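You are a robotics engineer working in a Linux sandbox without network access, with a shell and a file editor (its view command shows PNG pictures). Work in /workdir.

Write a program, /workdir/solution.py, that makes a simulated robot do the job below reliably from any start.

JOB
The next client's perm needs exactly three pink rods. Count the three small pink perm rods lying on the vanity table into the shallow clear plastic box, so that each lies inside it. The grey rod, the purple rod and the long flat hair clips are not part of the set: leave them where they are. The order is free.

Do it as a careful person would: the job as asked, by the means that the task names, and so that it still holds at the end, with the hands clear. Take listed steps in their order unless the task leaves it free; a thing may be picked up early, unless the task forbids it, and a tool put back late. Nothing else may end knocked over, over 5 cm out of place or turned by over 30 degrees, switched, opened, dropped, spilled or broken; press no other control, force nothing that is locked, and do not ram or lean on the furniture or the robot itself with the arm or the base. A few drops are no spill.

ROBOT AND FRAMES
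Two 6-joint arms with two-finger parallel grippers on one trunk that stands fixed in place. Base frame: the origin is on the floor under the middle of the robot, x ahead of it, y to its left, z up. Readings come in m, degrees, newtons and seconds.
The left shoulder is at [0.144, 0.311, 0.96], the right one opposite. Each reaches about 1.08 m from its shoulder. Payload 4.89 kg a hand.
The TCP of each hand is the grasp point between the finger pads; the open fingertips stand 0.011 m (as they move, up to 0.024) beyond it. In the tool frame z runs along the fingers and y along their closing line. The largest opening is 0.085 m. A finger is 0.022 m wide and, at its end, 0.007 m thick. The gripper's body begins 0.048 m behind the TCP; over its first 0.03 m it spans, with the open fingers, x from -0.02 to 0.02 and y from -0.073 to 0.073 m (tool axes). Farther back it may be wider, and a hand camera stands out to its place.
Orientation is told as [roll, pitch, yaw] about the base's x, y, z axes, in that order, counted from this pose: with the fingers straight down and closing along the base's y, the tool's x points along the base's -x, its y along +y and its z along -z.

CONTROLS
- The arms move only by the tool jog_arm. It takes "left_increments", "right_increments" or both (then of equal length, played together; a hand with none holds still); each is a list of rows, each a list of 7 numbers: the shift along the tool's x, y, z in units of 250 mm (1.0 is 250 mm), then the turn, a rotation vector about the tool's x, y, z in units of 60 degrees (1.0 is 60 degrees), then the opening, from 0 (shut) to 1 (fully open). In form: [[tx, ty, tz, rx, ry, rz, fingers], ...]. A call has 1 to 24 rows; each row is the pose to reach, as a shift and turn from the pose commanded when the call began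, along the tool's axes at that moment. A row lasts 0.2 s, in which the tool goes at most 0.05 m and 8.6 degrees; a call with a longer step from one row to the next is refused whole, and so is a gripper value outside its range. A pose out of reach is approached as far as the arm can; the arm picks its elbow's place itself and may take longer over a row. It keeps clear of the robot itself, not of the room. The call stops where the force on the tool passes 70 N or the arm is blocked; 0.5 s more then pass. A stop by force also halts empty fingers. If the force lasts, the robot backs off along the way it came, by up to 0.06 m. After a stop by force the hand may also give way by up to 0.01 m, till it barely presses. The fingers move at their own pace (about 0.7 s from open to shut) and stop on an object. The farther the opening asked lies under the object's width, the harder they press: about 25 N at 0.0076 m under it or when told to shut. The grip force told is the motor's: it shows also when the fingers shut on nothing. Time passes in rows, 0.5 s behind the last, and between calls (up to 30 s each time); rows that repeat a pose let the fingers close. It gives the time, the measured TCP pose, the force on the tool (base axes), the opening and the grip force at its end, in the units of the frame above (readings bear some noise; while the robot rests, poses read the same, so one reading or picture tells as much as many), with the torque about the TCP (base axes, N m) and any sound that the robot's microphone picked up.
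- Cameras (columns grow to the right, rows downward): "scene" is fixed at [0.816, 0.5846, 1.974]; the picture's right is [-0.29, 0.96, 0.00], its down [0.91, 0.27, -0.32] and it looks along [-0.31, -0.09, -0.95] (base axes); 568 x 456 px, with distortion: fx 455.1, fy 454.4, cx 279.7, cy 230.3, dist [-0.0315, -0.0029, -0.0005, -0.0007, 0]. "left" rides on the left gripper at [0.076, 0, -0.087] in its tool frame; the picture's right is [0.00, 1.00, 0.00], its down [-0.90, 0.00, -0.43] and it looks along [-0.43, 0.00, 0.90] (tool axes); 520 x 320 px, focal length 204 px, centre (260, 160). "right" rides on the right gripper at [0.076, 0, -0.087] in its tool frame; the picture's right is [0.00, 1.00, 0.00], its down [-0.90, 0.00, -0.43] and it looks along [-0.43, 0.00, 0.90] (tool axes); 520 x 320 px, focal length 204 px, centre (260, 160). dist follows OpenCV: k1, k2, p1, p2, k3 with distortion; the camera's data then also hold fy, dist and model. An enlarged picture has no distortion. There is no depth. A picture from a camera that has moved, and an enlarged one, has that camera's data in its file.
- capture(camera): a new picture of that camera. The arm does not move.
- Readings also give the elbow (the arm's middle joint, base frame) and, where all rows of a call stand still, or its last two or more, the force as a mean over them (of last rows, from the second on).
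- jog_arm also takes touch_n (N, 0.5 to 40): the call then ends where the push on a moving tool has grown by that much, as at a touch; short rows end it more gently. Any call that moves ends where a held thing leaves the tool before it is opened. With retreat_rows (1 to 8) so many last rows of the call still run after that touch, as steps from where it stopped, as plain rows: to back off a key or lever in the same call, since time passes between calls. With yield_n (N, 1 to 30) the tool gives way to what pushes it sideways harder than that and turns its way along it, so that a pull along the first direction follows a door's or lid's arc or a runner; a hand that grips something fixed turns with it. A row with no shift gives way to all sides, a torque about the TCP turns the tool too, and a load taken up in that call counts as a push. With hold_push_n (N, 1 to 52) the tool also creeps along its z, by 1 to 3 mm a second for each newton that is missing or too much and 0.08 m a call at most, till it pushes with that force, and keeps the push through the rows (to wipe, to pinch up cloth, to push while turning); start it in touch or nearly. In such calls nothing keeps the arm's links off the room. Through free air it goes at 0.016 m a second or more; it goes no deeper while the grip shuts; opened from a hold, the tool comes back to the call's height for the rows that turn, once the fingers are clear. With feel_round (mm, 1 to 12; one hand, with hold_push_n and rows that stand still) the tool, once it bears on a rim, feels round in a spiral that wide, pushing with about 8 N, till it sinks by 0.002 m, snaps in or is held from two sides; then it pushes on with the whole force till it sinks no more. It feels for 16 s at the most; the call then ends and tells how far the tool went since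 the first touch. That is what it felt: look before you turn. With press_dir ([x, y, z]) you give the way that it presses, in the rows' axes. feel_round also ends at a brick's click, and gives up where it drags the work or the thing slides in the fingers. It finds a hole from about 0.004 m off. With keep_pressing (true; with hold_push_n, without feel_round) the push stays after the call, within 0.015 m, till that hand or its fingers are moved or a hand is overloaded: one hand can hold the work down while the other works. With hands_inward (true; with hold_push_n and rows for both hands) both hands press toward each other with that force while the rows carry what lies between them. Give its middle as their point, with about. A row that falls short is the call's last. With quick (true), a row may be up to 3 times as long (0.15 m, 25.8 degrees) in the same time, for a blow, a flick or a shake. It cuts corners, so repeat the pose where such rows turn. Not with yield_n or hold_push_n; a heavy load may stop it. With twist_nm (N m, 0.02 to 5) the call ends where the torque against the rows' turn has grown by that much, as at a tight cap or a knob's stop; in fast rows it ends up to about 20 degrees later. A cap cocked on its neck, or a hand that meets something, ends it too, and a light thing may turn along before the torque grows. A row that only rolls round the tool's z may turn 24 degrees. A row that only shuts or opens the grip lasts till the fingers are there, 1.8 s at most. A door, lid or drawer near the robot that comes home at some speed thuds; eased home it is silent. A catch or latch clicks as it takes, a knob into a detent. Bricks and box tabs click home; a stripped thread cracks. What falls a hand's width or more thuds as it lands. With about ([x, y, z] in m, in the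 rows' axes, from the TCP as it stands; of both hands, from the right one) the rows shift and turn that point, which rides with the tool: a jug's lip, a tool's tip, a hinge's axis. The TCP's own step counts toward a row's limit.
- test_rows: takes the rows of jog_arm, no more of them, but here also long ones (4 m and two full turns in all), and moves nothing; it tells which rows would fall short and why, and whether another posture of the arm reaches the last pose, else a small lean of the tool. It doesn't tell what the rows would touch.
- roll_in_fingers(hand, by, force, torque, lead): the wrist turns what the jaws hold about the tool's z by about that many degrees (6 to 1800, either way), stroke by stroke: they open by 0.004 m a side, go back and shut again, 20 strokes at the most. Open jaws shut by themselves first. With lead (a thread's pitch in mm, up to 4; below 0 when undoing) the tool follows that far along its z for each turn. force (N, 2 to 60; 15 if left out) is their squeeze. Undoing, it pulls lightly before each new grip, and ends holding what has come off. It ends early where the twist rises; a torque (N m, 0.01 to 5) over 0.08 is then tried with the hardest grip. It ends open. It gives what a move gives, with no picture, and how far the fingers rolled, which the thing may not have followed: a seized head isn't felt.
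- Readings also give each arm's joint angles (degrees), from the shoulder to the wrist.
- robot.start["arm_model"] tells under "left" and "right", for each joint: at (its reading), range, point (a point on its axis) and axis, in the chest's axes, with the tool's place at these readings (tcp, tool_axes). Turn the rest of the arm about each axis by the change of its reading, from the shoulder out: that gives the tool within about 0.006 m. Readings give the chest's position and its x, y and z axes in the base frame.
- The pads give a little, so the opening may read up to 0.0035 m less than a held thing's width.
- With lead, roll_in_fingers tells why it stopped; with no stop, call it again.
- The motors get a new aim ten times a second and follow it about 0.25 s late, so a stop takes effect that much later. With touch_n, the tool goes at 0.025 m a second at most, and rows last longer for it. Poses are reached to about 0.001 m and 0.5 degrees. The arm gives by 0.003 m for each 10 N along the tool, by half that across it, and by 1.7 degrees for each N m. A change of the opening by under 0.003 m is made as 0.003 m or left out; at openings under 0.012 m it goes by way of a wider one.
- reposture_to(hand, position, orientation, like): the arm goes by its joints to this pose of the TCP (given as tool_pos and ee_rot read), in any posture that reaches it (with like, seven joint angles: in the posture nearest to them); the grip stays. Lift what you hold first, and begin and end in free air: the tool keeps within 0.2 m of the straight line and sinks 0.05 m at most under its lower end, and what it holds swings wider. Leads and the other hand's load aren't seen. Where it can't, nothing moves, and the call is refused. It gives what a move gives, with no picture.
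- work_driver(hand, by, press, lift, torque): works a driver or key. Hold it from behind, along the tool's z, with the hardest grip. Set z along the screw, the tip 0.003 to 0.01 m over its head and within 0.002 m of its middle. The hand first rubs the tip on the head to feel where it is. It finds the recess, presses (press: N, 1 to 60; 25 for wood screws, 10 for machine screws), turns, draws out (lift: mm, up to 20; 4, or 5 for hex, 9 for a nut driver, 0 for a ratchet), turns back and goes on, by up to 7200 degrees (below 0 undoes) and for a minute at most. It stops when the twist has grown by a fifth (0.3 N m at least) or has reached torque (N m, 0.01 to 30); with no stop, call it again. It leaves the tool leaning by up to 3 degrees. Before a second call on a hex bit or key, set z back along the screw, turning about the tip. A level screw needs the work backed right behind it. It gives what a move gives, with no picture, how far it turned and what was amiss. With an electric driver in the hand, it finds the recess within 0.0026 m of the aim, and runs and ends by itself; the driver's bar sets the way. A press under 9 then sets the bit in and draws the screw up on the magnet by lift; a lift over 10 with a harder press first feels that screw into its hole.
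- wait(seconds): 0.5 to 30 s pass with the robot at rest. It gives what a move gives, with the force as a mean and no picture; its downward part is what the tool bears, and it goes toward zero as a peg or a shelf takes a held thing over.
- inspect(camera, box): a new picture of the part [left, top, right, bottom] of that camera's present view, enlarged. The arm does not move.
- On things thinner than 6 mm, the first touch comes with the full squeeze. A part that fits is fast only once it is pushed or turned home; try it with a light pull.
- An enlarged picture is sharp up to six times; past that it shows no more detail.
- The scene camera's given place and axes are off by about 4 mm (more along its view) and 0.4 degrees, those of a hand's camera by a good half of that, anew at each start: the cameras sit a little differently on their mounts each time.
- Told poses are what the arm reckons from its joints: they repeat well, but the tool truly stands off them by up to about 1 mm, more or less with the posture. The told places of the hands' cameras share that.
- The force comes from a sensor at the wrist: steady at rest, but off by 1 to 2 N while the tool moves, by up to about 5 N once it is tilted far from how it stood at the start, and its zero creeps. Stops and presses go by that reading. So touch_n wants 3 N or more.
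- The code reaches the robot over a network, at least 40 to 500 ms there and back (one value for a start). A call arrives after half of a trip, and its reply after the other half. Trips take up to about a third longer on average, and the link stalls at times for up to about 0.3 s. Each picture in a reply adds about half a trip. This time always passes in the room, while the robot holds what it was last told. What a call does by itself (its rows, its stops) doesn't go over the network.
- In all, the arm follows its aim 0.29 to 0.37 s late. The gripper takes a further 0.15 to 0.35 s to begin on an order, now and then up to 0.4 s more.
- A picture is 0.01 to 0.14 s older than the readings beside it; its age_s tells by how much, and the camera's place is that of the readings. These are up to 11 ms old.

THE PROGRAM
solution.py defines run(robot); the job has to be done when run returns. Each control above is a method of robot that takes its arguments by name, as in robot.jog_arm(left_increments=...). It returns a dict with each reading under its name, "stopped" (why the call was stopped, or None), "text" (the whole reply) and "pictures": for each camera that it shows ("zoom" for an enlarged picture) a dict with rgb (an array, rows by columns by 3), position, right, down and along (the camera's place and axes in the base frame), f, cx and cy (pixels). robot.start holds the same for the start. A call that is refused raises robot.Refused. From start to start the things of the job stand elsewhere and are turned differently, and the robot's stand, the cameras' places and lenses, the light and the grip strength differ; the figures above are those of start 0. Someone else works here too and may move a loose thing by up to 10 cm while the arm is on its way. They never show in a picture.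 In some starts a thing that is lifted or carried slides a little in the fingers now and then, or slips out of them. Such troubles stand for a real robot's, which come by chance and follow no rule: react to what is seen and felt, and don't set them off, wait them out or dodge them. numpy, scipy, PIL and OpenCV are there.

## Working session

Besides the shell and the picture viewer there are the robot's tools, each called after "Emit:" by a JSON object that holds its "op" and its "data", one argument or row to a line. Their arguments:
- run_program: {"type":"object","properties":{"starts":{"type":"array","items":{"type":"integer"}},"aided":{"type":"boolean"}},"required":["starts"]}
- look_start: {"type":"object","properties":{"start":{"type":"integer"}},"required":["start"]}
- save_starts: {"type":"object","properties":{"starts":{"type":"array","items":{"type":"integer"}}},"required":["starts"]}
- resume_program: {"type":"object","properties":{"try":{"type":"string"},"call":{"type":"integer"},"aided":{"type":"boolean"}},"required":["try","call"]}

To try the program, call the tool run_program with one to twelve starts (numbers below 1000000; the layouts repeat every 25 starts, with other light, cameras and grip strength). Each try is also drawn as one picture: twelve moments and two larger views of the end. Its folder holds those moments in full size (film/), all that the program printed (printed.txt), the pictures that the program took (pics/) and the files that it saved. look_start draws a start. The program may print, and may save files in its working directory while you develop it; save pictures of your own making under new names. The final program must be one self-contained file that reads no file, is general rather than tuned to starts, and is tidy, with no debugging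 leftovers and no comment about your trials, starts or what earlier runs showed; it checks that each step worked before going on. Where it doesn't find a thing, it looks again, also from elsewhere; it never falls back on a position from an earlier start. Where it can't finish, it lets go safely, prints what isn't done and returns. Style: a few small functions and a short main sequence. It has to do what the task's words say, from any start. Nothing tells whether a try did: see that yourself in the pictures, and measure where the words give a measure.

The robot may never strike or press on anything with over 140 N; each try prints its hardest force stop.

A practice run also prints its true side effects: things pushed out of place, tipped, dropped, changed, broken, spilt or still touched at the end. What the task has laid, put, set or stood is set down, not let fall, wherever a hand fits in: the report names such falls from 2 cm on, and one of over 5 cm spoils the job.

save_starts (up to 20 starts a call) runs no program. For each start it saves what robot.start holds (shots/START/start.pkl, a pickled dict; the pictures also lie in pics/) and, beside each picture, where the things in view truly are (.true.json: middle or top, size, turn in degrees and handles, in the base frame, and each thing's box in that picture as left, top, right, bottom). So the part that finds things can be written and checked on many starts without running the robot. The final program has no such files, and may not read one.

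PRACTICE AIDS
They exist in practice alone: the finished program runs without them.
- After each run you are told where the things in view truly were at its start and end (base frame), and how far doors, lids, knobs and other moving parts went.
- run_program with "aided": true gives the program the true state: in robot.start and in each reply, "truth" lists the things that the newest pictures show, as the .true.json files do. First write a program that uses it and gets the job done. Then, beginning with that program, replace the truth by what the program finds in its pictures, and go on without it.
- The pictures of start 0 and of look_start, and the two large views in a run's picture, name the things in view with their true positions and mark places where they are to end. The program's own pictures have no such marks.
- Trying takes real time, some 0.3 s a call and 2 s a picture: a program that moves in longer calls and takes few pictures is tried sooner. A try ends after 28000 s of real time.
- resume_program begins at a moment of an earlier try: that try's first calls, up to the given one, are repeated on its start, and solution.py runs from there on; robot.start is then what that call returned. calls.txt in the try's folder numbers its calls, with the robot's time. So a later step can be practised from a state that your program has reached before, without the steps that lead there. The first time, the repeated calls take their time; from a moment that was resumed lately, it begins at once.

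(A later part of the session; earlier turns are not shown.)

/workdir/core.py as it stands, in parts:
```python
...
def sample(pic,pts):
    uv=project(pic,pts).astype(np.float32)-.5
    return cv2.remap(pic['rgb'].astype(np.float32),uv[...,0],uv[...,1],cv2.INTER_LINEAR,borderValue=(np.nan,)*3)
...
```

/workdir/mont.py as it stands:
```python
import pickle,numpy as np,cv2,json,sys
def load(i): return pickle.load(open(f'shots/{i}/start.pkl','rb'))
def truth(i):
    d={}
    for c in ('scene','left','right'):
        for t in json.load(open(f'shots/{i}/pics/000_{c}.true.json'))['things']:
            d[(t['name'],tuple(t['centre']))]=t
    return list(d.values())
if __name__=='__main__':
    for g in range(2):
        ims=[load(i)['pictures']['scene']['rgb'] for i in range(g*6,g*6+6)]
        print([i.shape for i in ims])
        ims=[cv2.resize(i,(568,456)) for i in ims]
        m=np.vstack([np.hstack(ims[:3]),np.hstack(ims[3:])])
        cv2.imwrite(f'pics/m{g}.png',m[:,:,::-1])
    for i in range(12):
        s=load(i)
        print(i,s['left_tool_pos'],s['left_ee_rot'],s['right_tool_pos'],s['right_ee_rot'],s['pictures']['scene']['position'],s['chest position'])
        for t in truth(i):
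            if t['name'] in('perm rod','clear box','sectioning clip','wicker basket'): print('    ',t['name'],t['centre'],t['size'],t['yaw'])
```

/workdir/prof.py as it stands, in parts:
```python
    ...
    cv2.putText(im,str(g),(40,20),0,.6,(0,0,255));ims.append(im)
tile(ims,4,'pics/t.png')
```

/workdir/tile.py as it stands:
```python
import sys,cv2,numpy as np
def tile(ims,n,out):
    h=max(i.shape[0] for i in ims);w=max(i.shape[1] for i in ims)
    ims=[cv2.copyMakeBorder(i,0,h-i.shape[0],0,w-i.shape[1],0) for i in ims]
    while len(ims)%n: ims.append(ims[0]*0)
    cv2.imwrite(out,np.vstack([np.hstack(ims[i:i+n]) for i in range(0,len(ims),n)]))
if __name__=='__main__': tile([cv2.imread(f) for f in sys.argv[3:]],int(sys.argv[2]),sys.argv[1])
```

Emit:
{"op": "run_program", "data": {
  "starts": [26,28,29,31,32,33,35,39,40,42,45,48]
}}

```text
start 26: the program ran to its end; ended at 9 s after 7 calls; force stops 0; side effects: none; picture: runs/008_start26/film.png
truly, at the start (base frame, m): perm rod middle [0.577, 0.703, 0.828], turned -124.0 degrees; clear box middle [0.58, 0.567, 0.837], turned 0.0 degrees; perm rod middle [0.628, 0.407, 0.828], turned -174.0 degrees; perm rod middle [0.586, 0.339, 0.828], turned -14.0 degrees; perm rod middle [0.586, 0.894, 0.828], turned 45.0 degrees; perm rod middle [0.586, 1.08, 0.828], turned -64.0 degrees; pleated face mask middle [0.691, -0.049, 1.143], turned -83.0 degrees; sectioning clip lever middle [0.67, 0.16, 0.832], turned to -0.0 degrees (shut 0.0, open 30.0); sectioning clip lever middle [0.7, 0.09, 0.832], turned to -0.0 degrees (shut 0.0, open 30.0); right glass cabinet door middle [0.722, -0.196, 1.282], turned to 7.0 degrees (shut 0.0, open 100.0); sectioning clip middle [0.67, 0.16,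 0.821], turned -70.0 degrees; sectioning clip middle [0.7, 0.09, 0.821], turned -115.0 degrees; lattice table bin middle [0.825, 0.065, 0.915], turned -90.0 degrees; make-up brush middle [0.823, 0.168, 0.909], turned -64.0 degrees; powder compact lid middle [0.802, -0.085, 0.85], turned to -0.0 degrees (shut 0.0, open 115.0); powder compact middle [0.802, -0.085, 0.841], turned -90.0 degrees
truly, at the end (base frame, m): perm rod middle [0.577, 0.703, 0.828], turned -124.0 degrees; clear box middle [0.58, 0.567, 0.837], turned 0.0 degrees; perm rod middle [0.628, 0.407, 0.828], turned -174.0 degrees; perm rod middle [0.586, 0.339, 0.828], turned -14.0 degrees; perm rod middle [0.586, 0.894, 0.828], turned 45.0 degrees; perm rod middle [0.586, 1.08, 0.828], turned -64.0 degrees
truly, parts that move: sectioning clip lever turns from 0 (shut) to 30 (open) degrees: -0 at the start, -0 to -0 on the way, -0 at the end; sectioning clip lever turns from 0 (shut) to 30 (open) degrees: -0 at the start, -0 to -0 on the way, -0 at the end; right glass cabinet door turns from 0 (shut) to 100 (open) degrees: 7 at the start, 7 to 7 on the way, 7 at the end; powder compact lid turns from 0 (shut) to 115 (open) degrees: -0 at the start, -0 to -0 on the way, -0 at the end

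start 28: the program ran to its end; ended at 7 s after 8 calls; force stops 0; side effects: none; picture: runs/008_start28/film.png
truly, at the start (base frame, m): perm rod middle [0.96, 0.106, 0.828], turned 11.0 degrees; clear box middle [0.827, -0.068, 0.837], turned 127.0 degrees; perm rod middle [0.817, -0.231, 0.828], turned -128.0 degrees; perm rod middle [0.653, -0.201, 0.828], turned 110.0 degrees; perm rod middle [1.18, 0.218, 0.828], turned 25.0 degrees; perm rod middle [1.141, 0.284, 0.828], turned 38.0 degrees; pleated face mask middle [0.525, -0.523, 1.143], turned -128.0 degrees; sectioning clip lever middle [0.657, -0.361, 0.832], turned to -0.0 degrees (shut 0.0, open 30.0); sectioning clip middle [0.658, -0.361, 0.821], turned -115.0 degrees; sectioning clip lever middle [0.629, -0.431, 0.832], turned to -0.0 degrees (shut 0.0, open 30.0); sectioning clip middle [0.629, -0.431, 0.821], turned -160.0 degrees; make-up brush middle [0.772, -0.463, 0.909], turned -109.0 degrees; lattice table bin middle [0.7, -0.537, 0.915], turned -135.0 degrees; comb middle [0.801, -0.469, 0.914], turned 66.0 degrees; paper tissue middle [0.858, -0.319, 0.884], its own corners [[0.936, -0.256, 0.889], [0.874, -0.343, 0.889], [0.778, -0.383, 0.885], [0.832, -0.278, 0.823]], 76% lying open; lattice brush pot middle [0.785, -0.467, 0.878], turned -135.0 degrees
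truly, at the end (base frame, m): perm rod middle [0.96, 0.106, 0.828], turned 11.0 degrees; clear box middle [0.827, -0.068, 0.837], turned 127.0 degrees; perm rod middle [0.817, -0.231, 0.828], turned -128.0 degrees; perm rod middle [0.653, -0.201, 0.828], turned 110.0 degrees; perm rod middle [1.18, 0.218, 0.828], turned 25.0 degrees; perm rod middle [1.141, 0.284, 0.828], turned 38.0 degrees; pleated face mask middle [0.525, -0.523, 1.143], turned -128.0 degrees; right glass cabinet door middle [0.443, -0.649, 1.282], turned to 7.0 degrees (shut 0.0, open 100.0); face wash tube middle [0.553, -0.652, 1.2], turned -135.0 degrees; cold cream jar middle [0.519, -0.707, 1.163], turned -135.0 degrees; sectioning clip lever middle [0.629, -0.431, 0.832], turned to -0.0 degrees (shut 0.0, open 30.0); cold cream jar lid middle [0.519, -0.707, 1.194], turned -135.0 degrees; sectioning clip middle [0.629, -0.431, 0.821], turned -160.0 degrees; sectioning clip lever middle [0.657, -0.361, 0.832], turned to -0.0 degrees (shut 0.0, open 30.0); sectioning clip middle [0.658, -0.361, 0.821], turned -115.0 degrees
truly, parts that move: sectioning clip lever turns from 0 (shut) to 30 (open) degrees: -0 at the start, -0 to -0 on the way, -0 at the end; sectioning clip lever turns from 0 (shut) to 30 (open) degrees: -0 at the start, -0 to -0 on the way, -0 at the end; right glass cabinet door turns from 0 (shut) to 100 (open) degrees: 7 at the start, 7 to 7 on the way, 7 at the end

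start 29: the program ran to its end; ended at 5 s after 9 calls; force stops 0; side effects: none; picture: runs/008_start29/film.png
truly, at the start (base frame, m): perm rod middle [0.997, 0.076, 0.828], turned 68.0 degrees; clear box middle [0.858, -0.106, 0.837], turned -70.0 degrees; perm rod middle [0.771, -0.243, 0.828], turned -33.0 degrees; perm rod middle [0.607, -0.315, 0.828], turned -137.0 degrees; perm rod middle [1.25, 0.124, 0.828], turned 94.0 degrees; perm rod middle [1.129, 0.187, 0.828], turned -180.0 degrees; pleated face mask middle [0.56, -0.558, 1.143], turned -128.0 degrees; sectioning clip lever middle [0.693, -0.396, 0.832], turned to -0.0 degrees (shut 0.0, open 30.0); sectioning clip middle [0.693, -0.396, 0.821], turned -115.0 degrees; sectioning clip lever middle [0.664, -0.467, 0.832], turned to -0.0 degrees (shut 0.0, open 30.0); sectioning clip middle [0.665, -0.467, 0.821], turned -160.0 degrees; lattice table bin middle [0.735, -0.573, 0.915], turned -135.0 degrees; make-up brush middle [0.807, -0.498, 0.909], turned -109.0 degrees; reclining chair backrest middle [0.415, 0.692, 0.688], turned to -0.0 degrees (shut -22.0, open 38.0); right glass cabinet door middle [0.479, -0.684, 1.282], turned to 7.0 degrees (shut 0.0, open 100.0); comb middle [0.837, -0.504, 0.914], turned 66.0 degrees
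truly, at the end (base frame, m): perm rod middle [0.997, 0.076, 0.828], turned 68.0 degrees; clear box middle [0.858, -0.106, 0.837], turned -70.0 degrees; perm rod middle [0.771, -0.243, 0.828], turned -33.0 degrees; perm rod middle [0.607, -0.315, 0.828], turned -137.0 degrees; perm rod middle [1.25, 0.124, 0.828], turned 94.0 degrees; perm rod middle [1.129, 0.187, 0.828], turned -180.0 degrees; pleated face mask middle [0.56, -0.558, 1.143], turned -128.0 degrees; right glass cabinet door middle [0.479, -0.684, 1.282], turned to 7.0 degrees (shut 0.0, open 100.0)
truly, parts that move: sectioning clip lever turns from 0 (shut) to 30 (open) degrees: -0 at the start, -0 to -0 on the way, -0 at the end; sectioning clip lever turns from 0 (shut) to 30 (open) degrees: -0 at the start, -0 to -0 on the way, -0 at the end; reclining chair backrest turns from -22 (shut) to 38 (open) degrees: -0 at the start, -0 to -0 on the way, -0 at the end; right glass cabinet door turns from 0 (shut) to 100 (open) degrees: 7 at the start, 7 to 7 on the way, 7 at the end

start 31: the program ran to its end; ended at 8 s after 8 calls; force stops 0; side effects: none; picture: runs/008_start31/film.png
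truly, at the start (base frame, m): perm rod middle [0.952, 0.11, 0.828], turned -3.0 degrees; clear box middle [0.872, -0.013, 0.837], turned 131.0 degrees; perm rod middle [0.757, -0.299, 0.828], turned 24.0 degrees; perm rod middle [0.632, -0.291, 0.828], turned 47.0 degrees; perm rod middle [1.219, 0.165, 0.828], turned 11.0 degrees; perm rod middle [1.171, 0.215, 0.828], turned -126.0 degrees; pleated face mask middle [0.489, -0.558, 1.143], turned -128.0 degrees; sectioning clip lever middle [0.622, -0.396, 0.832], turned to -0.0 degrees (shut 0.0, open 30.0); sectioning clip middle [0.622, -0.396, 0.821], turned -115.0 degrees; sectioning clip lever middle [0.594, -0.467, 0.832], turned to -0.0 degrees (shut 0.0, open 30.0); sectioning clip middle [0.594, -0.467, 0.821], turned -160.0 degrees; make-up brush middle [0.736, -0.498, 0.909], turned -109.0 degrees; lattice table bin middle [0.665, -0.573, 0.915], turned -135.0 degrees; comb middle [0.766, -0.504, 0.914], turned 66.0 degrees; right glass cabinet door middle [0.408, -0.684, 1.282], turned to 7.0 degrees (shut 0.0, open 100.0); paper tissue middle [0.822, -0.354, 0.884], its own corners [[0.9, -0.292, 0.889], [0.839, -0.378, 0.889], [0.742, -0.418, 0.885], [0.796, -0.313, 0.823]], 76% lying open
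truly, at the end (base frame, m): perm rod middle [0.952, 0.11, 0.828], turned -3.0 degrees; clear box middle [0.872, -0.013, 0.837], turned 131.0 degrees; perm rod middle [0.757, -0.299, 0.828], turned 24.0 degrees; perm rod middle [0.632, -0.291, 0.828], turned 47.0 degrees; perm rod middle [1.219, 0.165, 0.828], turned 11.0 degrees; perm rod middle [1.171, 0.215, 0.828], turned -126.0 degrees; pleated face mask middle [0.489, -0.558, 1.143], turned -128.0 degrees; right glass cabinet door middle [0.408, -0.684, 1.282], turned to 7.0 degrees (shut 0.0, open 100.0); sectioning clip lever middle [0.622, -0.396, 0.832], turned to -0.0 degrees (shut 0.0, open 30.0); sectioning clip lever middle [0.594, -0.467, 0.832], turned to -0.0 degrees (shut 0.0, open 30.0); sectioning clip middle [0.622, -0.396, 0.821], turned -115.0 degrees; sectioning clip middle [0.594, -0.467, 0.821], turned -160.0 degrees
truly, parts that move: sectioning clip lever turns from 0 (shut) to 30 (open) degrees: -0 at the start, -0 to -0 on the way, -0 at the end; sectioning clip lever turns from 0 (shut) to 30 (open) degrees: -0 at the start, -0 to -0 on the way, -0 at the end; right glass cabinet door turns from 0 (shut) to 100 (open) degrees: 7 at the start, 7 to 7 on the way, 7 at the end

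start 32: the program ran to its end; ended at 6 s after 7 calls; force stops 0; side effects: none; picture: runs/008_start32/film.png
truly, at the start (base frame, m): perm rod middle [1.0, 0.037, 0.828], turned 23.0 degrees; clear box middle [0.861, -0.106, 0.837], turned 105.0 degrees; perm rod middle [0.844, -0.258, 0.828], turned -149.0 degrees; perm rod middle [0.744, -0.297, 0.828], turned 173.0 degrees; perm rod middle [1.249, 0.153, 0.828], turned -77.0 degrees; perm rod middle [1.251, 0.261, 0.828], turned 156.0 degrees; pleated face mask middle [0.56, -0.558, 1.143], turned -128.0 degrees; right glass cabinet door middle [0.479, -0.684, 1.282], turned to 7.0 degrees (shut 0.0, open 100.0); sectioning clip lever middle [0.665, -0.467, 0.832], turned to -0.0 degrees (shut 0.0, open 30.0); sectioning clip lever middle [0.693, -0.396, 0.832], turned to -0.0 degrees (shut 0.0, open 30.0); sectioning clip middle [0.665, -0.466, 0.821], turned -160.0 degrees; sectioning clip middle [0.693, -0.396, 0.821], turned -115.0 degrees; lattice table bin middle [0.736, -0.572, 0.915], turned -135.0 degrees; make-up brush middle [0.807, -0.498, 0.909], turned -109.0 degrees; powder compact lid middle [0.613, -0.662, 0.85], turned to -0.0 degrees (shut 0.0, open 115.0); powder compact middle [0.613, -0.662, 0.841], turned -135.0 degrees
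truly, at the end (base frame, m): perm rod middle [1.0, 0.037, 0.828], turned 23.0 degrees; clear box middle [0.861, -0.106, 0.837], turned 105.0 degrees; perm rod middle [0.844, -0.258, 0.828], turned -149.0 degrees; perm rod middle [0.744, -0.297, 0.828], turned 173.0 degrees; perm rod middle [1.249, 0.153, 0.828], turned -77.0 degrees; perm rod middle [1.251, 0.261, 0.828], turned 156.0 degrees; pleated face mask middle [0.56, -0.558, 1.143], turned -128.0 degrees; right glass cabinet door middle [0.479, -0.684, 1.282], turned to 7.0 degrees (shut 0.0, open 100.0); sectioning clip lever middle [0.665, -0.467, 0.832], turned to -0.0 degrees (shut 0.0, open 30.0); sectioning clip middle [0.665, -0.466, 0.821], turned -160.0 degrees; sectioning clip lever middle [0.693, -0.396, 0.832], turned to -0.0 degrees (shut 0.0, open 30.0); sectioning clip middle [0.693, -0.396, 0.821], turned -115.0 degrees
truly, parts that move: right glass cabinet door turns from 0 (shut) to 100 (open) degrees: 7 at the start, 7 to 7 on the way, 7 at the end; sectioning clip lever turns from 0 (shut) to 30 (open) degrees: -0 at the start, -0 to -0 on the way, -0 at the end; sectioning clip lever turns from 0 (shut) to 30 (open) degrees: -0 at the start, -0 to -0 on the way, -0 at the end; powder compact lid turns from 0 (shut) to 115 (open) degrees: -0 at the start, -0 to -0 on the way, -0 at the end

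start 33: the program ran to its end; ended at 10 s after 8 calls; force stops 0; side effects: none; picture: runs/008_start33/film.png
truly, at the start (base frame, m): perm rod middle [0.517, 0.69, 0.828], turned -89.0 degrees; clear box middle [0.58, 0.567, 0.837], turned 0.0 degrees; perm rod middle [0.552, 0.434, 0.828], turned -72.0 degrees; perm rod middle [0.612, 0.337, 0.828], turned -64.0 degrees; perm rod middle [0.62, 0.676, 0.828], turned -14.0 degrees; perm rod middle [0.544, 1.112, 0.828], turned -44.0 degrees; pleated face mask middle [0.691, -0.049, 1.143], turned -83.0 degrees; right glass cabinet door middle [0.722, -0.196, 1.282], turned to 7.0 degrees (shut 0.0, open 100.0); sectioning clip lever middle [0.7, 0.09, 0.832], turned to -0.0 degrees (shut 0.0, open 30.0); sectioning clip lever middle [0.67, 0.16, 0.832], turned to -0.0 degrees (shut 0.0, open 30.0); sectioning clip middle [0.7, 0.09, 0.821], turned -115.0 degrees; paper tissue middle [0.782, 0.331, 0.884], its own corners [[0.793, 0.43, 0.889], [0.811, 0.326, 0.889], [0.771, 0.229, 0.885], [0.735, 0.342, 0.823]], 76% lying open; sectioning clip middle [0.67, 0.16, 0.821], turned -70.0 degrees; cotton wool pack middle [0.765, 0.69, 0.876]; lattice table bin middle [0.825, 0.065, 0.915], turned -90.0 degrees; tissue box middle [0.805, 0.35, 0.854], turned -90.0 degrees
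truly, at the end (base frame, m): perm rod middle [0.517, 0.69, 0.828], turned -89.0 degrees; clear box middle [0.58, 0.567, 0.837], turned 0.0 degrees; perm rod middle [0.552, 0.434, 0.828], turned -72.0 degrees; perm rod middle [0.612, 0.337, 0.828], turned -64.0 degrees; perm rod middle [0.62, 0.676, 0.828], turned -14.0 degrees; perm rod middle [0.544, 1.112, 0.828], turned -44.0 degrees
truly, parts that move: right glass cabinet door turns from 0 (shut) to 100 (open) degrees: 7 at the start, 7 to 7 on the way, 7 at the end; sectioning clip lever turns from 0 (shut) to 30 (open) degrees: -0 at the start, -0 to -0 on the way, -0 at the end; sectioning clip lever turns from 0 (shut) to 30 (open) degrees: -0 at the start, -0 to -0 on the way, -0 at the end

start 35: the program ran to its end; ended at 6 s after 8 calls; force stops 0; side effects: none; picture: runs/008_start35/film.png
truly, at the start (base frame, m): perm rod middle [1.048, 0.206, 0.828], turned 169.0 degrees; clear box middle [0.916, 0.033, 0.837], turned 143.0 degrees; perm rod middle [0.882, -0.174, 0.828], turned 131.0 degrees; perm rod middle [0.762, -0.094, 0.828], turned 104.0 degrees; perm rod middle [1.177, 0.247, 0.828], turned 78.0 degrees; perm rod middle [1.354, 0.35, 0.828], turned 152.0 degrees; pleated face mask middle [0.525, -0.523, 1.143], turned -128.0 degrees; sectioning clip lever middle [0.657, -0.361, 0.832], turned to -0.0 degrees (shut 0.0, open 30.0); sectioning clip middle [0.658, -0.361, 0.821], turned -115.0 degrees; sectioning clip lever middle [0.629, -0.431, 0.832], turned to -0.0 degrees (shut 0.0, open 30.0); sectioning clip middle [0.629, -0.431, 0.821], turned -160.0 degrees; right glass cabinet door middle [0.443, -0.649, 1.282], turned to 7.0 degrees (shut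 0.0, open 100.0); make-up brush middle [0.772, -0.463, 0.909], turned -109.0 degrees; lattice table bin middle [0.7, -0.537, 0.915], turned -135.0 degrees; comb middle [0.801, -0.469, 0.914], turned 66.0 degrees; lattice brush pot middle [0.785, -0.467, 0.878], turned -135.0 degrees
truly, at the end (base frame, m): perm rod middle [1.048, 0.206, 0.828], turned 169.0 degrees; clear box middle [0.916, 0.033, 0.837], turned 143.0 degrees; perm rod middle [0.882, -0.174, 0.828], turned 131.0 degrees; perm rod middle [0.762, -0.094, 0.828], turned 104.0 degrees; perm rod middle [1.177, 0.247, 0.828], turned 78.0 degrees; perm rod middle [1.354, 0.35, 0.828], turned 152.0 degrees; pleated face mask middle [0.525, -0.523, 1.143], turned -128.0 degrees; right glass cabinet door middle [0.443, -0.649, 1.282], turned to 7.0 degrees (shut 0.0, open 100.0); sectioning clip lever middle [0.629, -0.431, 0.832], turned to -0.0 degrees (shut 0.0, open 30.0); sectioning clip middle [0.629, -0.431, 0.821], turned -160.0 degrees; sectioning clip lever middle [0.657, -0.361, 0.832], turned to -0.0 degrees (shut 0.0, open 30.0); sectioning clip middle [0.658, -0.361, 0.821], turned -115.0 degrees
truly, parts that move: sectioning clip lever turns from 0 (shut) to 30 (open) degrees: -0 at the start, -0 to -0 on the way, -0 at the end; sectioning clip lever turns from 0 (shut) to 30 (open) degrees: -0 at the start, -0 to -0 on the way, -0 at the end; right glass cabinet door turns from 0 (shut) to 100 (open) degrees: 7 at the start, 7 to 7 on the way, 7 at the end

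start 39: the program ran to its end; ended at 7 s after 9 calls; force stops 0; side effects: none; picture: runs/008_start39/film.png
truly, at the start (base frame, m): perm rod middle [1.074, 0.148, 0.828], turned 142.0 degrees; clear box middle [0.873, -0.019, 0.837], turned -100.0 degrees; perm rod middle [0.781, -0.206, 0.828], turned -83.0 degrees; perm rod middle [0.687, -0.345, 0.828], turned 178.0 degrees; perm rod middle [1.113, 0.263, 0.828], turned 120.0 degrees; perm rod middle [1.252, 0.212, 0.828], turned 74.0 degrees; pleated face mask middle [0.489, -0.558, 1.143], turned -128.0 degrees; sectioning clip lever middle [0.622, -0.396, 0.832], turned to -0.0 degrees (shut 0.0, open 30.0); sectioning clip middle [0.622, -0.396, 0.821], turned -115.0 degrees; sectioning clip lever middle [0.594, -0.467, 0.832], turned to -0.0 degrees (shut 0.0, open 30.0); sectioning clip middle [0.594, -0.466, 0.821], turned -160.0 degrees; right glass cabinet door middle [0.408, -0.684, 1.282], turned to 7.0 degrees (shut 0.0, open 100.0); make-up brush middle [0.737, -0.498, 0.909], turned -109.0 degrees; lattice table bin middle [0.665, -0.572, 0.915], turned -135.0 degrees; comb middle [0.766, -0.504, 0.914], turned 66.0 degrees; reclining chair backrest middle [0.344, 0.693, 0.688], turned to -0.0 degrees (shut -22.0, open 38.0)
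truly, at the end (base frame, m): perm rod middle [1.074, 0.148, 0.828], turned 142.0 degrees; clear box middle [0.873, -0.019, 0.837], turned -100.0 degrees; perm rod middle [0.781, -0.206, 0.828], turned -83.0 degrees; perm rod middle [0.687, -0.345, 0.828], turned 178.0 degrees; perm rod middle [1.113, 0.263, 0.828], turned 120.0 degrees; perm rod middle [1.252, 0.212, 0.828], turned 74.0 degrees; pleated face mask middle [0.489, -0.558, 1.143], turned -128.0 degrees; right glass cabinet door middle [0.408, -0.684, 1.282], turned to 7.0 degrees (shut 0.0, open 100.0); sectioning clip lever middle [0.594, -0.467, 0.832], turned to -0.0 degrees (shut 0.0, open 30.0); sectioning clip lever middle [0.622, -0.396, 0.832], turned to -0.0 degrees (shut 0.0, open 30.0); sectioning clip middle [0.594, -0.466, 0.821], turned -160.0 degrees; sectioning clip middle [0.622, -0.396, 0.821], turned -115.0 degrees; lattice table bin middle [0.665, -0.572, 0.915], turned -135.0 degrees
truly, parts that move: sectioning clip lever turns from 0 (shut) to 30 (open) degrees: -0 at the start, -0 to -0 on the way, -0 at the end; sectioning clip lever turns from 0 (shut) to 30 (open) degrees: -0 at the start, -0 to -0 on the way, -0 at the end; right glass cabinet door turns from 0 (shut) to 100 (open) degrees: 7 at the start, 7 to 7 on the way, 7 at the end; reclining chair backrest turns from -22 (shut) to 38 (open) degrees: -0 at the start, -0 to -0 on the way, -0 at the end

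start 40: the program ran to its end; ended at 8 s after 9 calls; force stops 0; side effects: none; picture: runs/008_start40/film.png
truly, at the start (base frame, m): perm rod middle [0.993, 0.178, 0.828], turned 59.0 degrees; clear box middle [0.856, -0.039, 0.837], turned 76.0 degrees; perm rod middle [0.75, -0.284, 0.828], turned -38.0 degrees; perm rod middle [0.707, -0.349, 0.828], turned 177.0 degrees; perm rod middle [1.216, 0.247, 0.828], turned 21.0 degrees; perm rod middle [1.29, 0.319, 0.828], turned -149.0 degrees; pleated face mask middle [0.489, -0.558, 1.143], turned -128.0 degrees; sectioning clip lever middle [0.622, -0.396, 0.832], turned to -0.0 degrees (shut 0.0, open 30.0); sectioning clip middle [0.622, -0.396, 0.821], turned -115.0 degrees; sectioning clip lever middle [0.594, -0.467, 0.832], turned to -0.0 degrees (shut 0.0, open 30.0); sectioning clip middle [0.594, -0.467, 0.821], turned -160.0 degrees; make-up brush middle [0.736, -0.498, 0.909], turned -109.0 degrees; paper tissue middle [0.822, -0.354, 0.884], its own corners [[0.9, -0.292, 0.889], [0.839, -0.378, 0.889], [0.742, -0.418, 0.885], [0.796, -0.313, 0.823]], 76% lying open; comb middle [0.766, -0.504, 0.914], turned 66.0 degrees; lattice table bin middle [0.665, -0.573, 0.915], turned -135.0 degrees; lattice brush pot middle [0.75, -0.502, 0.878], turned -135.0 degrees
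truly, at the end (base frame, m): perm rod middle [0.993, 0.178, 0.828], turned 59.0 degrees; clear box middle [0.856, -0.039, 0.837], turned 76.0 degrees; perm rod middle [0.75, -0.284, 0.828], turned -38.0 degrees; perm rod middle [0.707, -0.349, 0.828], turned 177.0 degrees; perm rod middle [1.216, 0.247, 0.828], turned 21.0 degrees; perm rod middle [1.29, 0.319, 0.828], turned -149.0 degrees; pleated face mask middle [0.489, -0.558, 1.143], turned -128.0 degrees; right glass cabinet door middle [0.408, -0.684, 1.282], turned to 7.0 degrees (shut 0.0, open 100.0); face wash tube middle [0.518, -0.687, 1.2], turned -135.0 degrees; sectioning clip lever middle [0.594, -0.467, 0.832], turned to -0.0 degrees (shut 0.0, open 30.0); sectioning clip lever middle [0.622, -0.396, 0.832], turned to -0.0 degrees (shut 0.0, open 30.0); sectioning clip middle [0.594, -0.467, 0.821], turned -160.0 degrees; sectioning clip middle [0.622, -0.396, 0.821], turned -115.0 degrees; cold cream jar middle [0.484, -0.742, 1.163], turned -135.0 degrees; lattice table bin middle [0.665, -0.573, 0.915], turned -135.0 degrees
truly, parts that move: sectioning clip lever turns from 0 (shut) to 30 (open) degrees: -0 at the start, -0 to -0 on the way, -0 at the end; sectioning clip lever turns from 0 (shut) to 30 (open) degrees: -0 at the start, -0 to -0 on the way, -0 at the end; right glass cabinet door turns from 0 (shut) to 100 (open) degrees: 7 at the start, 7 to 7 on the way, 7 at the end

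start 42: the program ran to its end; ended at 7 s after 8 calls; force stops 0; side effects: none; picture: runs/008_start42/film.png
truly, at the start (base frame, m): perm rod middle [0.525, 0.705, 0.828], turned -95.0 degrees; clear box middle [0.547, 0.535, 0.837], turned 30.0 degrees; perm rod middle [0.58, 0.29, 0.828], turned 150.0 degrees; perm rod middle [0.696, 0.218, 0.828], turned 38.0 degrees; perm rod middle [0.573, 0.953, 0.828], turned -171.0 degrees; perm rod middle [0.626, 0.848, 0.828], turned 29.0 degrees; sectioning clip lever middle [0.67, 0.11, 0.832], turned to -0.0 degrees (shut 0.0, open 30.0); sectioning clip middle [0.67, 0.11, 0.821], turned -70.0 degrees; sectioning clip lever middle [0.7, 0.04, 0.832], turned to -0.0 degrees (shut 0.0, open 30.0); sectioning clip middle [0.7, 0.04, 0.821], turned -115.0 degrees
truly, at the end (base frame, m): perm rod middle [0.525, 0.705, 0.828], turned -95.0 degrees; clear box middle [0.547, 0.535, 0.837], turned 30.0 degrees; perm rod middle [0.58, 0.29, 0.828], turned 150.0 degrees; perm rod middle [0.696, 0.218, 0.828], turned 38.0 degrees; perm rod middle [0.573, 0.953, 0.828], turned -171.0 degrees; perm rod middle [0.626, 0.848, 0.828], turned 29.0 degrees
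truly, parts that move: sectioning clip lever turns from 0 (shut) to 30 (open) degrees: -0 at the start, -0 to -0 on the way, -0 at the end; sectioning clip lever turns from 0 (shut) to 30 (open) degrees: -0 at the start, -0 to -0 on the way, -0 at the end

start 45: the program ran to its end; ended at 8 s after 8 calls; force stops 0; side effects: none; picture: runs/008_start45/film.png
truly, at the start (base frame, m): perm rod middle [0.649, 0.693, 0.828], turned -165.0 degrees; clear box middle [0.616, 0.452, 0.837], turned -90.0 degrees; perm rod middle [0.629, 0.198, 0.828], turned -1.0 degrees; perm rod middle [0.717, 0.254, 0.828], turned 118.0 degrees; perm rod middle [0.641, 0.634, 0.828], turned -35.0 degrees; perm rod middle [0.623, 0.82, 0.828], turned -42.0 degrees; cotton wool pack middle [0.815, 0.64, 0.876]; threading cotton spool middle [0.785, 0.74, 0.855], turned -90.0 degrees
truly, at the end (base frame, m): perm rod middle [0.649, 0.693, 0.828], turned -165.0 degrees; clear box middle [0.616, 0.452, 0.837], turned -90.0 degrees; perm rod middle [0.629, 0.198, 0.828], turned -1.0 degrees; perm rod middle [0.717, 0.254, 0.828], turned 118.0 degrees; perm rod middle [0.641, 0.634, 0.828], turned -35.0 degrees; perm rod middle [0.623, 0.82, 0.828], turned -42.0 degrees

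start 48: the program ran to its end; ended at 7 s after 8 calls; force stops 0; side effects: none; picture: runs/008_start48/film.png
truly, at the start (base frame, m): perm rod middle [0.933, -0.014, 0.828], turned 120.0 degrees; clear box middle [0.788, -0.111, 0.837], turned -35.0 degrees; perm rod middle [0.544, -0.318, 0.828], turned 152.0 degrees; perm rod middle [0.695, -0.241, 0.828], turned 130.0 degrees; perm rod middle [1.051, 0.238, 0.828], turned 42.0 degrees; perm rod middle [0.995, 0.043, 0.828], turned 131.0 degrees; pleated face mask middle [0.489, -0.558, 1.143], turned -128.0 degrees; lattice table bin middle [0.665, -0.573, 0.915], turned -135.0 degrees; make-up brush middle [0.736, -0.498, 0.909], turned -109.0 degrees; sectioning clip lever middle [0.594, -0.467, 0.832], turned to -0.0 degrees (shut 0.0, open 30.0); right glass cabinet door middle [0.408, -0.684, 1.282], turned to 7.0 degrees (shut 0.0, open 100.0); comb middle [0.766, -0.504, 0.914], turned 66.0 degrees; sectioning clip lever middle [0.622, -0.396, 0.832], turned to -0.0 degrees (shut 0.0, open 30.0); sectioning clip middle [0.594, -0.467, 0.821], turned -160.0 degrees; sectioning clip middle [0.622, -0.396, 0.821], turned -115.0 degrees; lattice brush pot middle [0.75, -0.502, 0.878], turned -135.0 degrees
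truly, at the end (base frame, m): perm rod middle [0.933, -0.014, 0.828], turned 120.0 degrees; clear box middle [0.788, -0.111, 0.837], turned -35.0 degrees; perm rod middle [0.544, -0.318, 0.828], turned 152.0 degrees; perm rod middle [0.695, -0.241, 0.828], turned 130.0 degrees; perm rod middle [1.051, 0.238, 0.828], turned 42.0 degrees; perm rod middle [0.995, 0.043, 0.828], turned 131.0 degrees; pleated face mask middle [0.489, -0.558, 1.143], turned -128.0 degrees; right glass cabinet door middle [0.408, -0.684, 1.282], turned to 7.0 degrees (shut 0.0, open 100.0); sectioning clip lever middle [0.594, -0.467, 0.832], turned to -0.0 degrees (shut 0.0, open 30.0); sectioning clip middle [0.594, -0.467, 0.821], turned -160.0 degrees; sectioning clip lever middle [0.622, -0.396, 0.832], turned to -0.0 degrees (shut 0.0, open 30.0); powder compact lid middle [0.542, -0.662, 0.85], turned to -0.0 degrees (shut 0.0, open 115.0); nail polish bottle middle [0.489, -0.709, 0.872], turned -135.0 degrees; lattice table bin middle [0.665, -0.573, 0.915], turned -135.0 degrees; sectioning clip middle [0.622, -0.396, 0.821], turned -115.0 degrees; powder compact middle [0.542, -0.663, 0.841], turned -135.0 degrees
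truly, parts that move: sectioning clip lever turns from 0 (shut) to 30 (open) degrees: -0 at the start, -0 to -0 on the way, -0 at the end; right glass cabinet door turns from 0 (shut) to 100 (open) degrees: 7 at the start, 7 to 7 on the way, 7 at the end; sectioning clip lever turns from 0 (shut) to 30 (open) degrees: -0 at the start, -0 to -0 on the way, -0 at the end; powder compact lid turns from 0 (shut) to 115 (open) degrees: -0 at the start, -0 to -0 on the way, -0 at the end
```

```bash
cd /workdir; cat > mos.py <<'E'
from core import *
from tile import tile
import glob
from mont import truth
PX=.0015
def surveys():
    for f in sorted(glob.glob('runs/008_start*/survey.pkl')):
        yield int(f.split('start')[1].split('/')[0]),pickle.load(open(f,'rb'))
def grid(a,d,z,s0,s1):
    U,V=np.meshgrid(np.arange(-.1,.3,PX),np.arange(s0,s1,PX),indexing='ij')
    return np.dstack([np.cos(a)*(U+d)-np.sin(a)*V,np.sin(a)*(U+d)+np.cos(a)*V,0*U+z])
if __name__=='__main__':
  ims=[]
  for i,(a,d,pics) in surveys():
    G=grid(a,d,.827,.05,1.1); im=sample(pics[0],G)
    for p in pics[1:]:
        s=sample(p,G); im=np.where(np.isnan(s),im,s)
    ims.append(np.nan_to_num(im).astype(np.uint8)[:,:,::-1].copy()); cv2.putText(ims[-1],f'{i} {len(pics)}',(5,20),0,.7,(0,255,0))
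  tile(ims[:12],3,'pics/t.png')
E
python3 mos.py
```

```text
(no output)
```

View /workdir/pics/t.png

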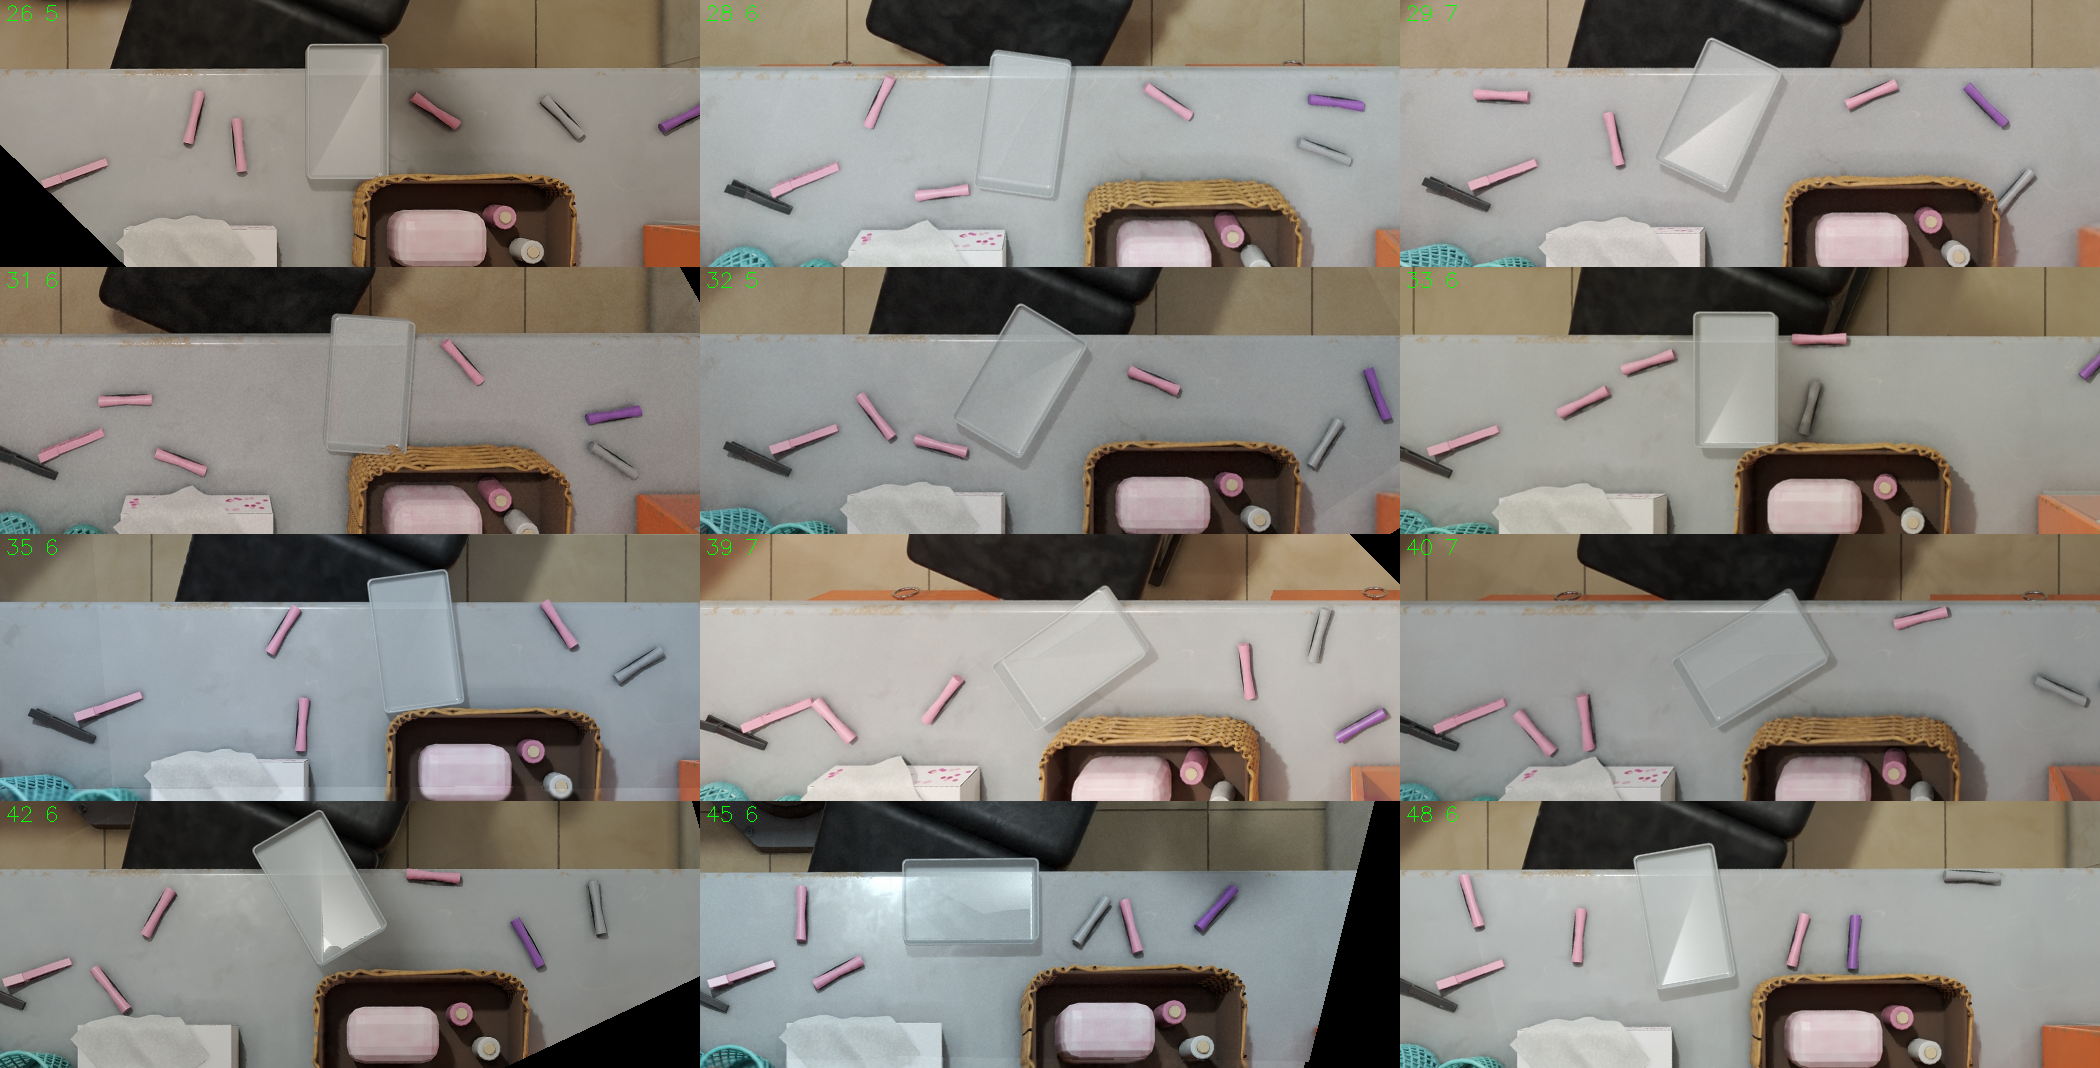

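```bash
cd /workdir; cat > rim.py <<'E'
from mos import *
ims=[]
for i,(a,d,pics) in surveys():
    if i not in (26,28,31,35,39,40,45,48): continue
    b=[t for t in truth(i) if t['name']=='clear box'][0]; y=np.radians(b['yaw'])
    U,V=np.meshgrid(np.arange(-.135,.135,.0007),np.arange(-.095,.095,.0007))
    G=np.dstack([b['centre'][0]+np.cos(y)*U+np.sin(y)*V,b['centre'][1]+np.sin(y)*U-np.cos(y)*V,0*U+.855]); im=sample(pics[0],G)
    for p in pics[1:]:
        s=sample(p,G); im=np.where(np.isnan(s),im,s)
    m=np.median(im); im=np.clip((im-m)*3.5+128,0,255)
    ims.append(np.nan_to_num(im).astype(np.uint8)[:,:,::-1].copy()); cv2.putText(ims[-1],f'{i}',(5,20),0,.7,(0,255,0))
tile(ims,4,'pics/t.png')
E
python3 rim.py
```

```text
(no output)
```

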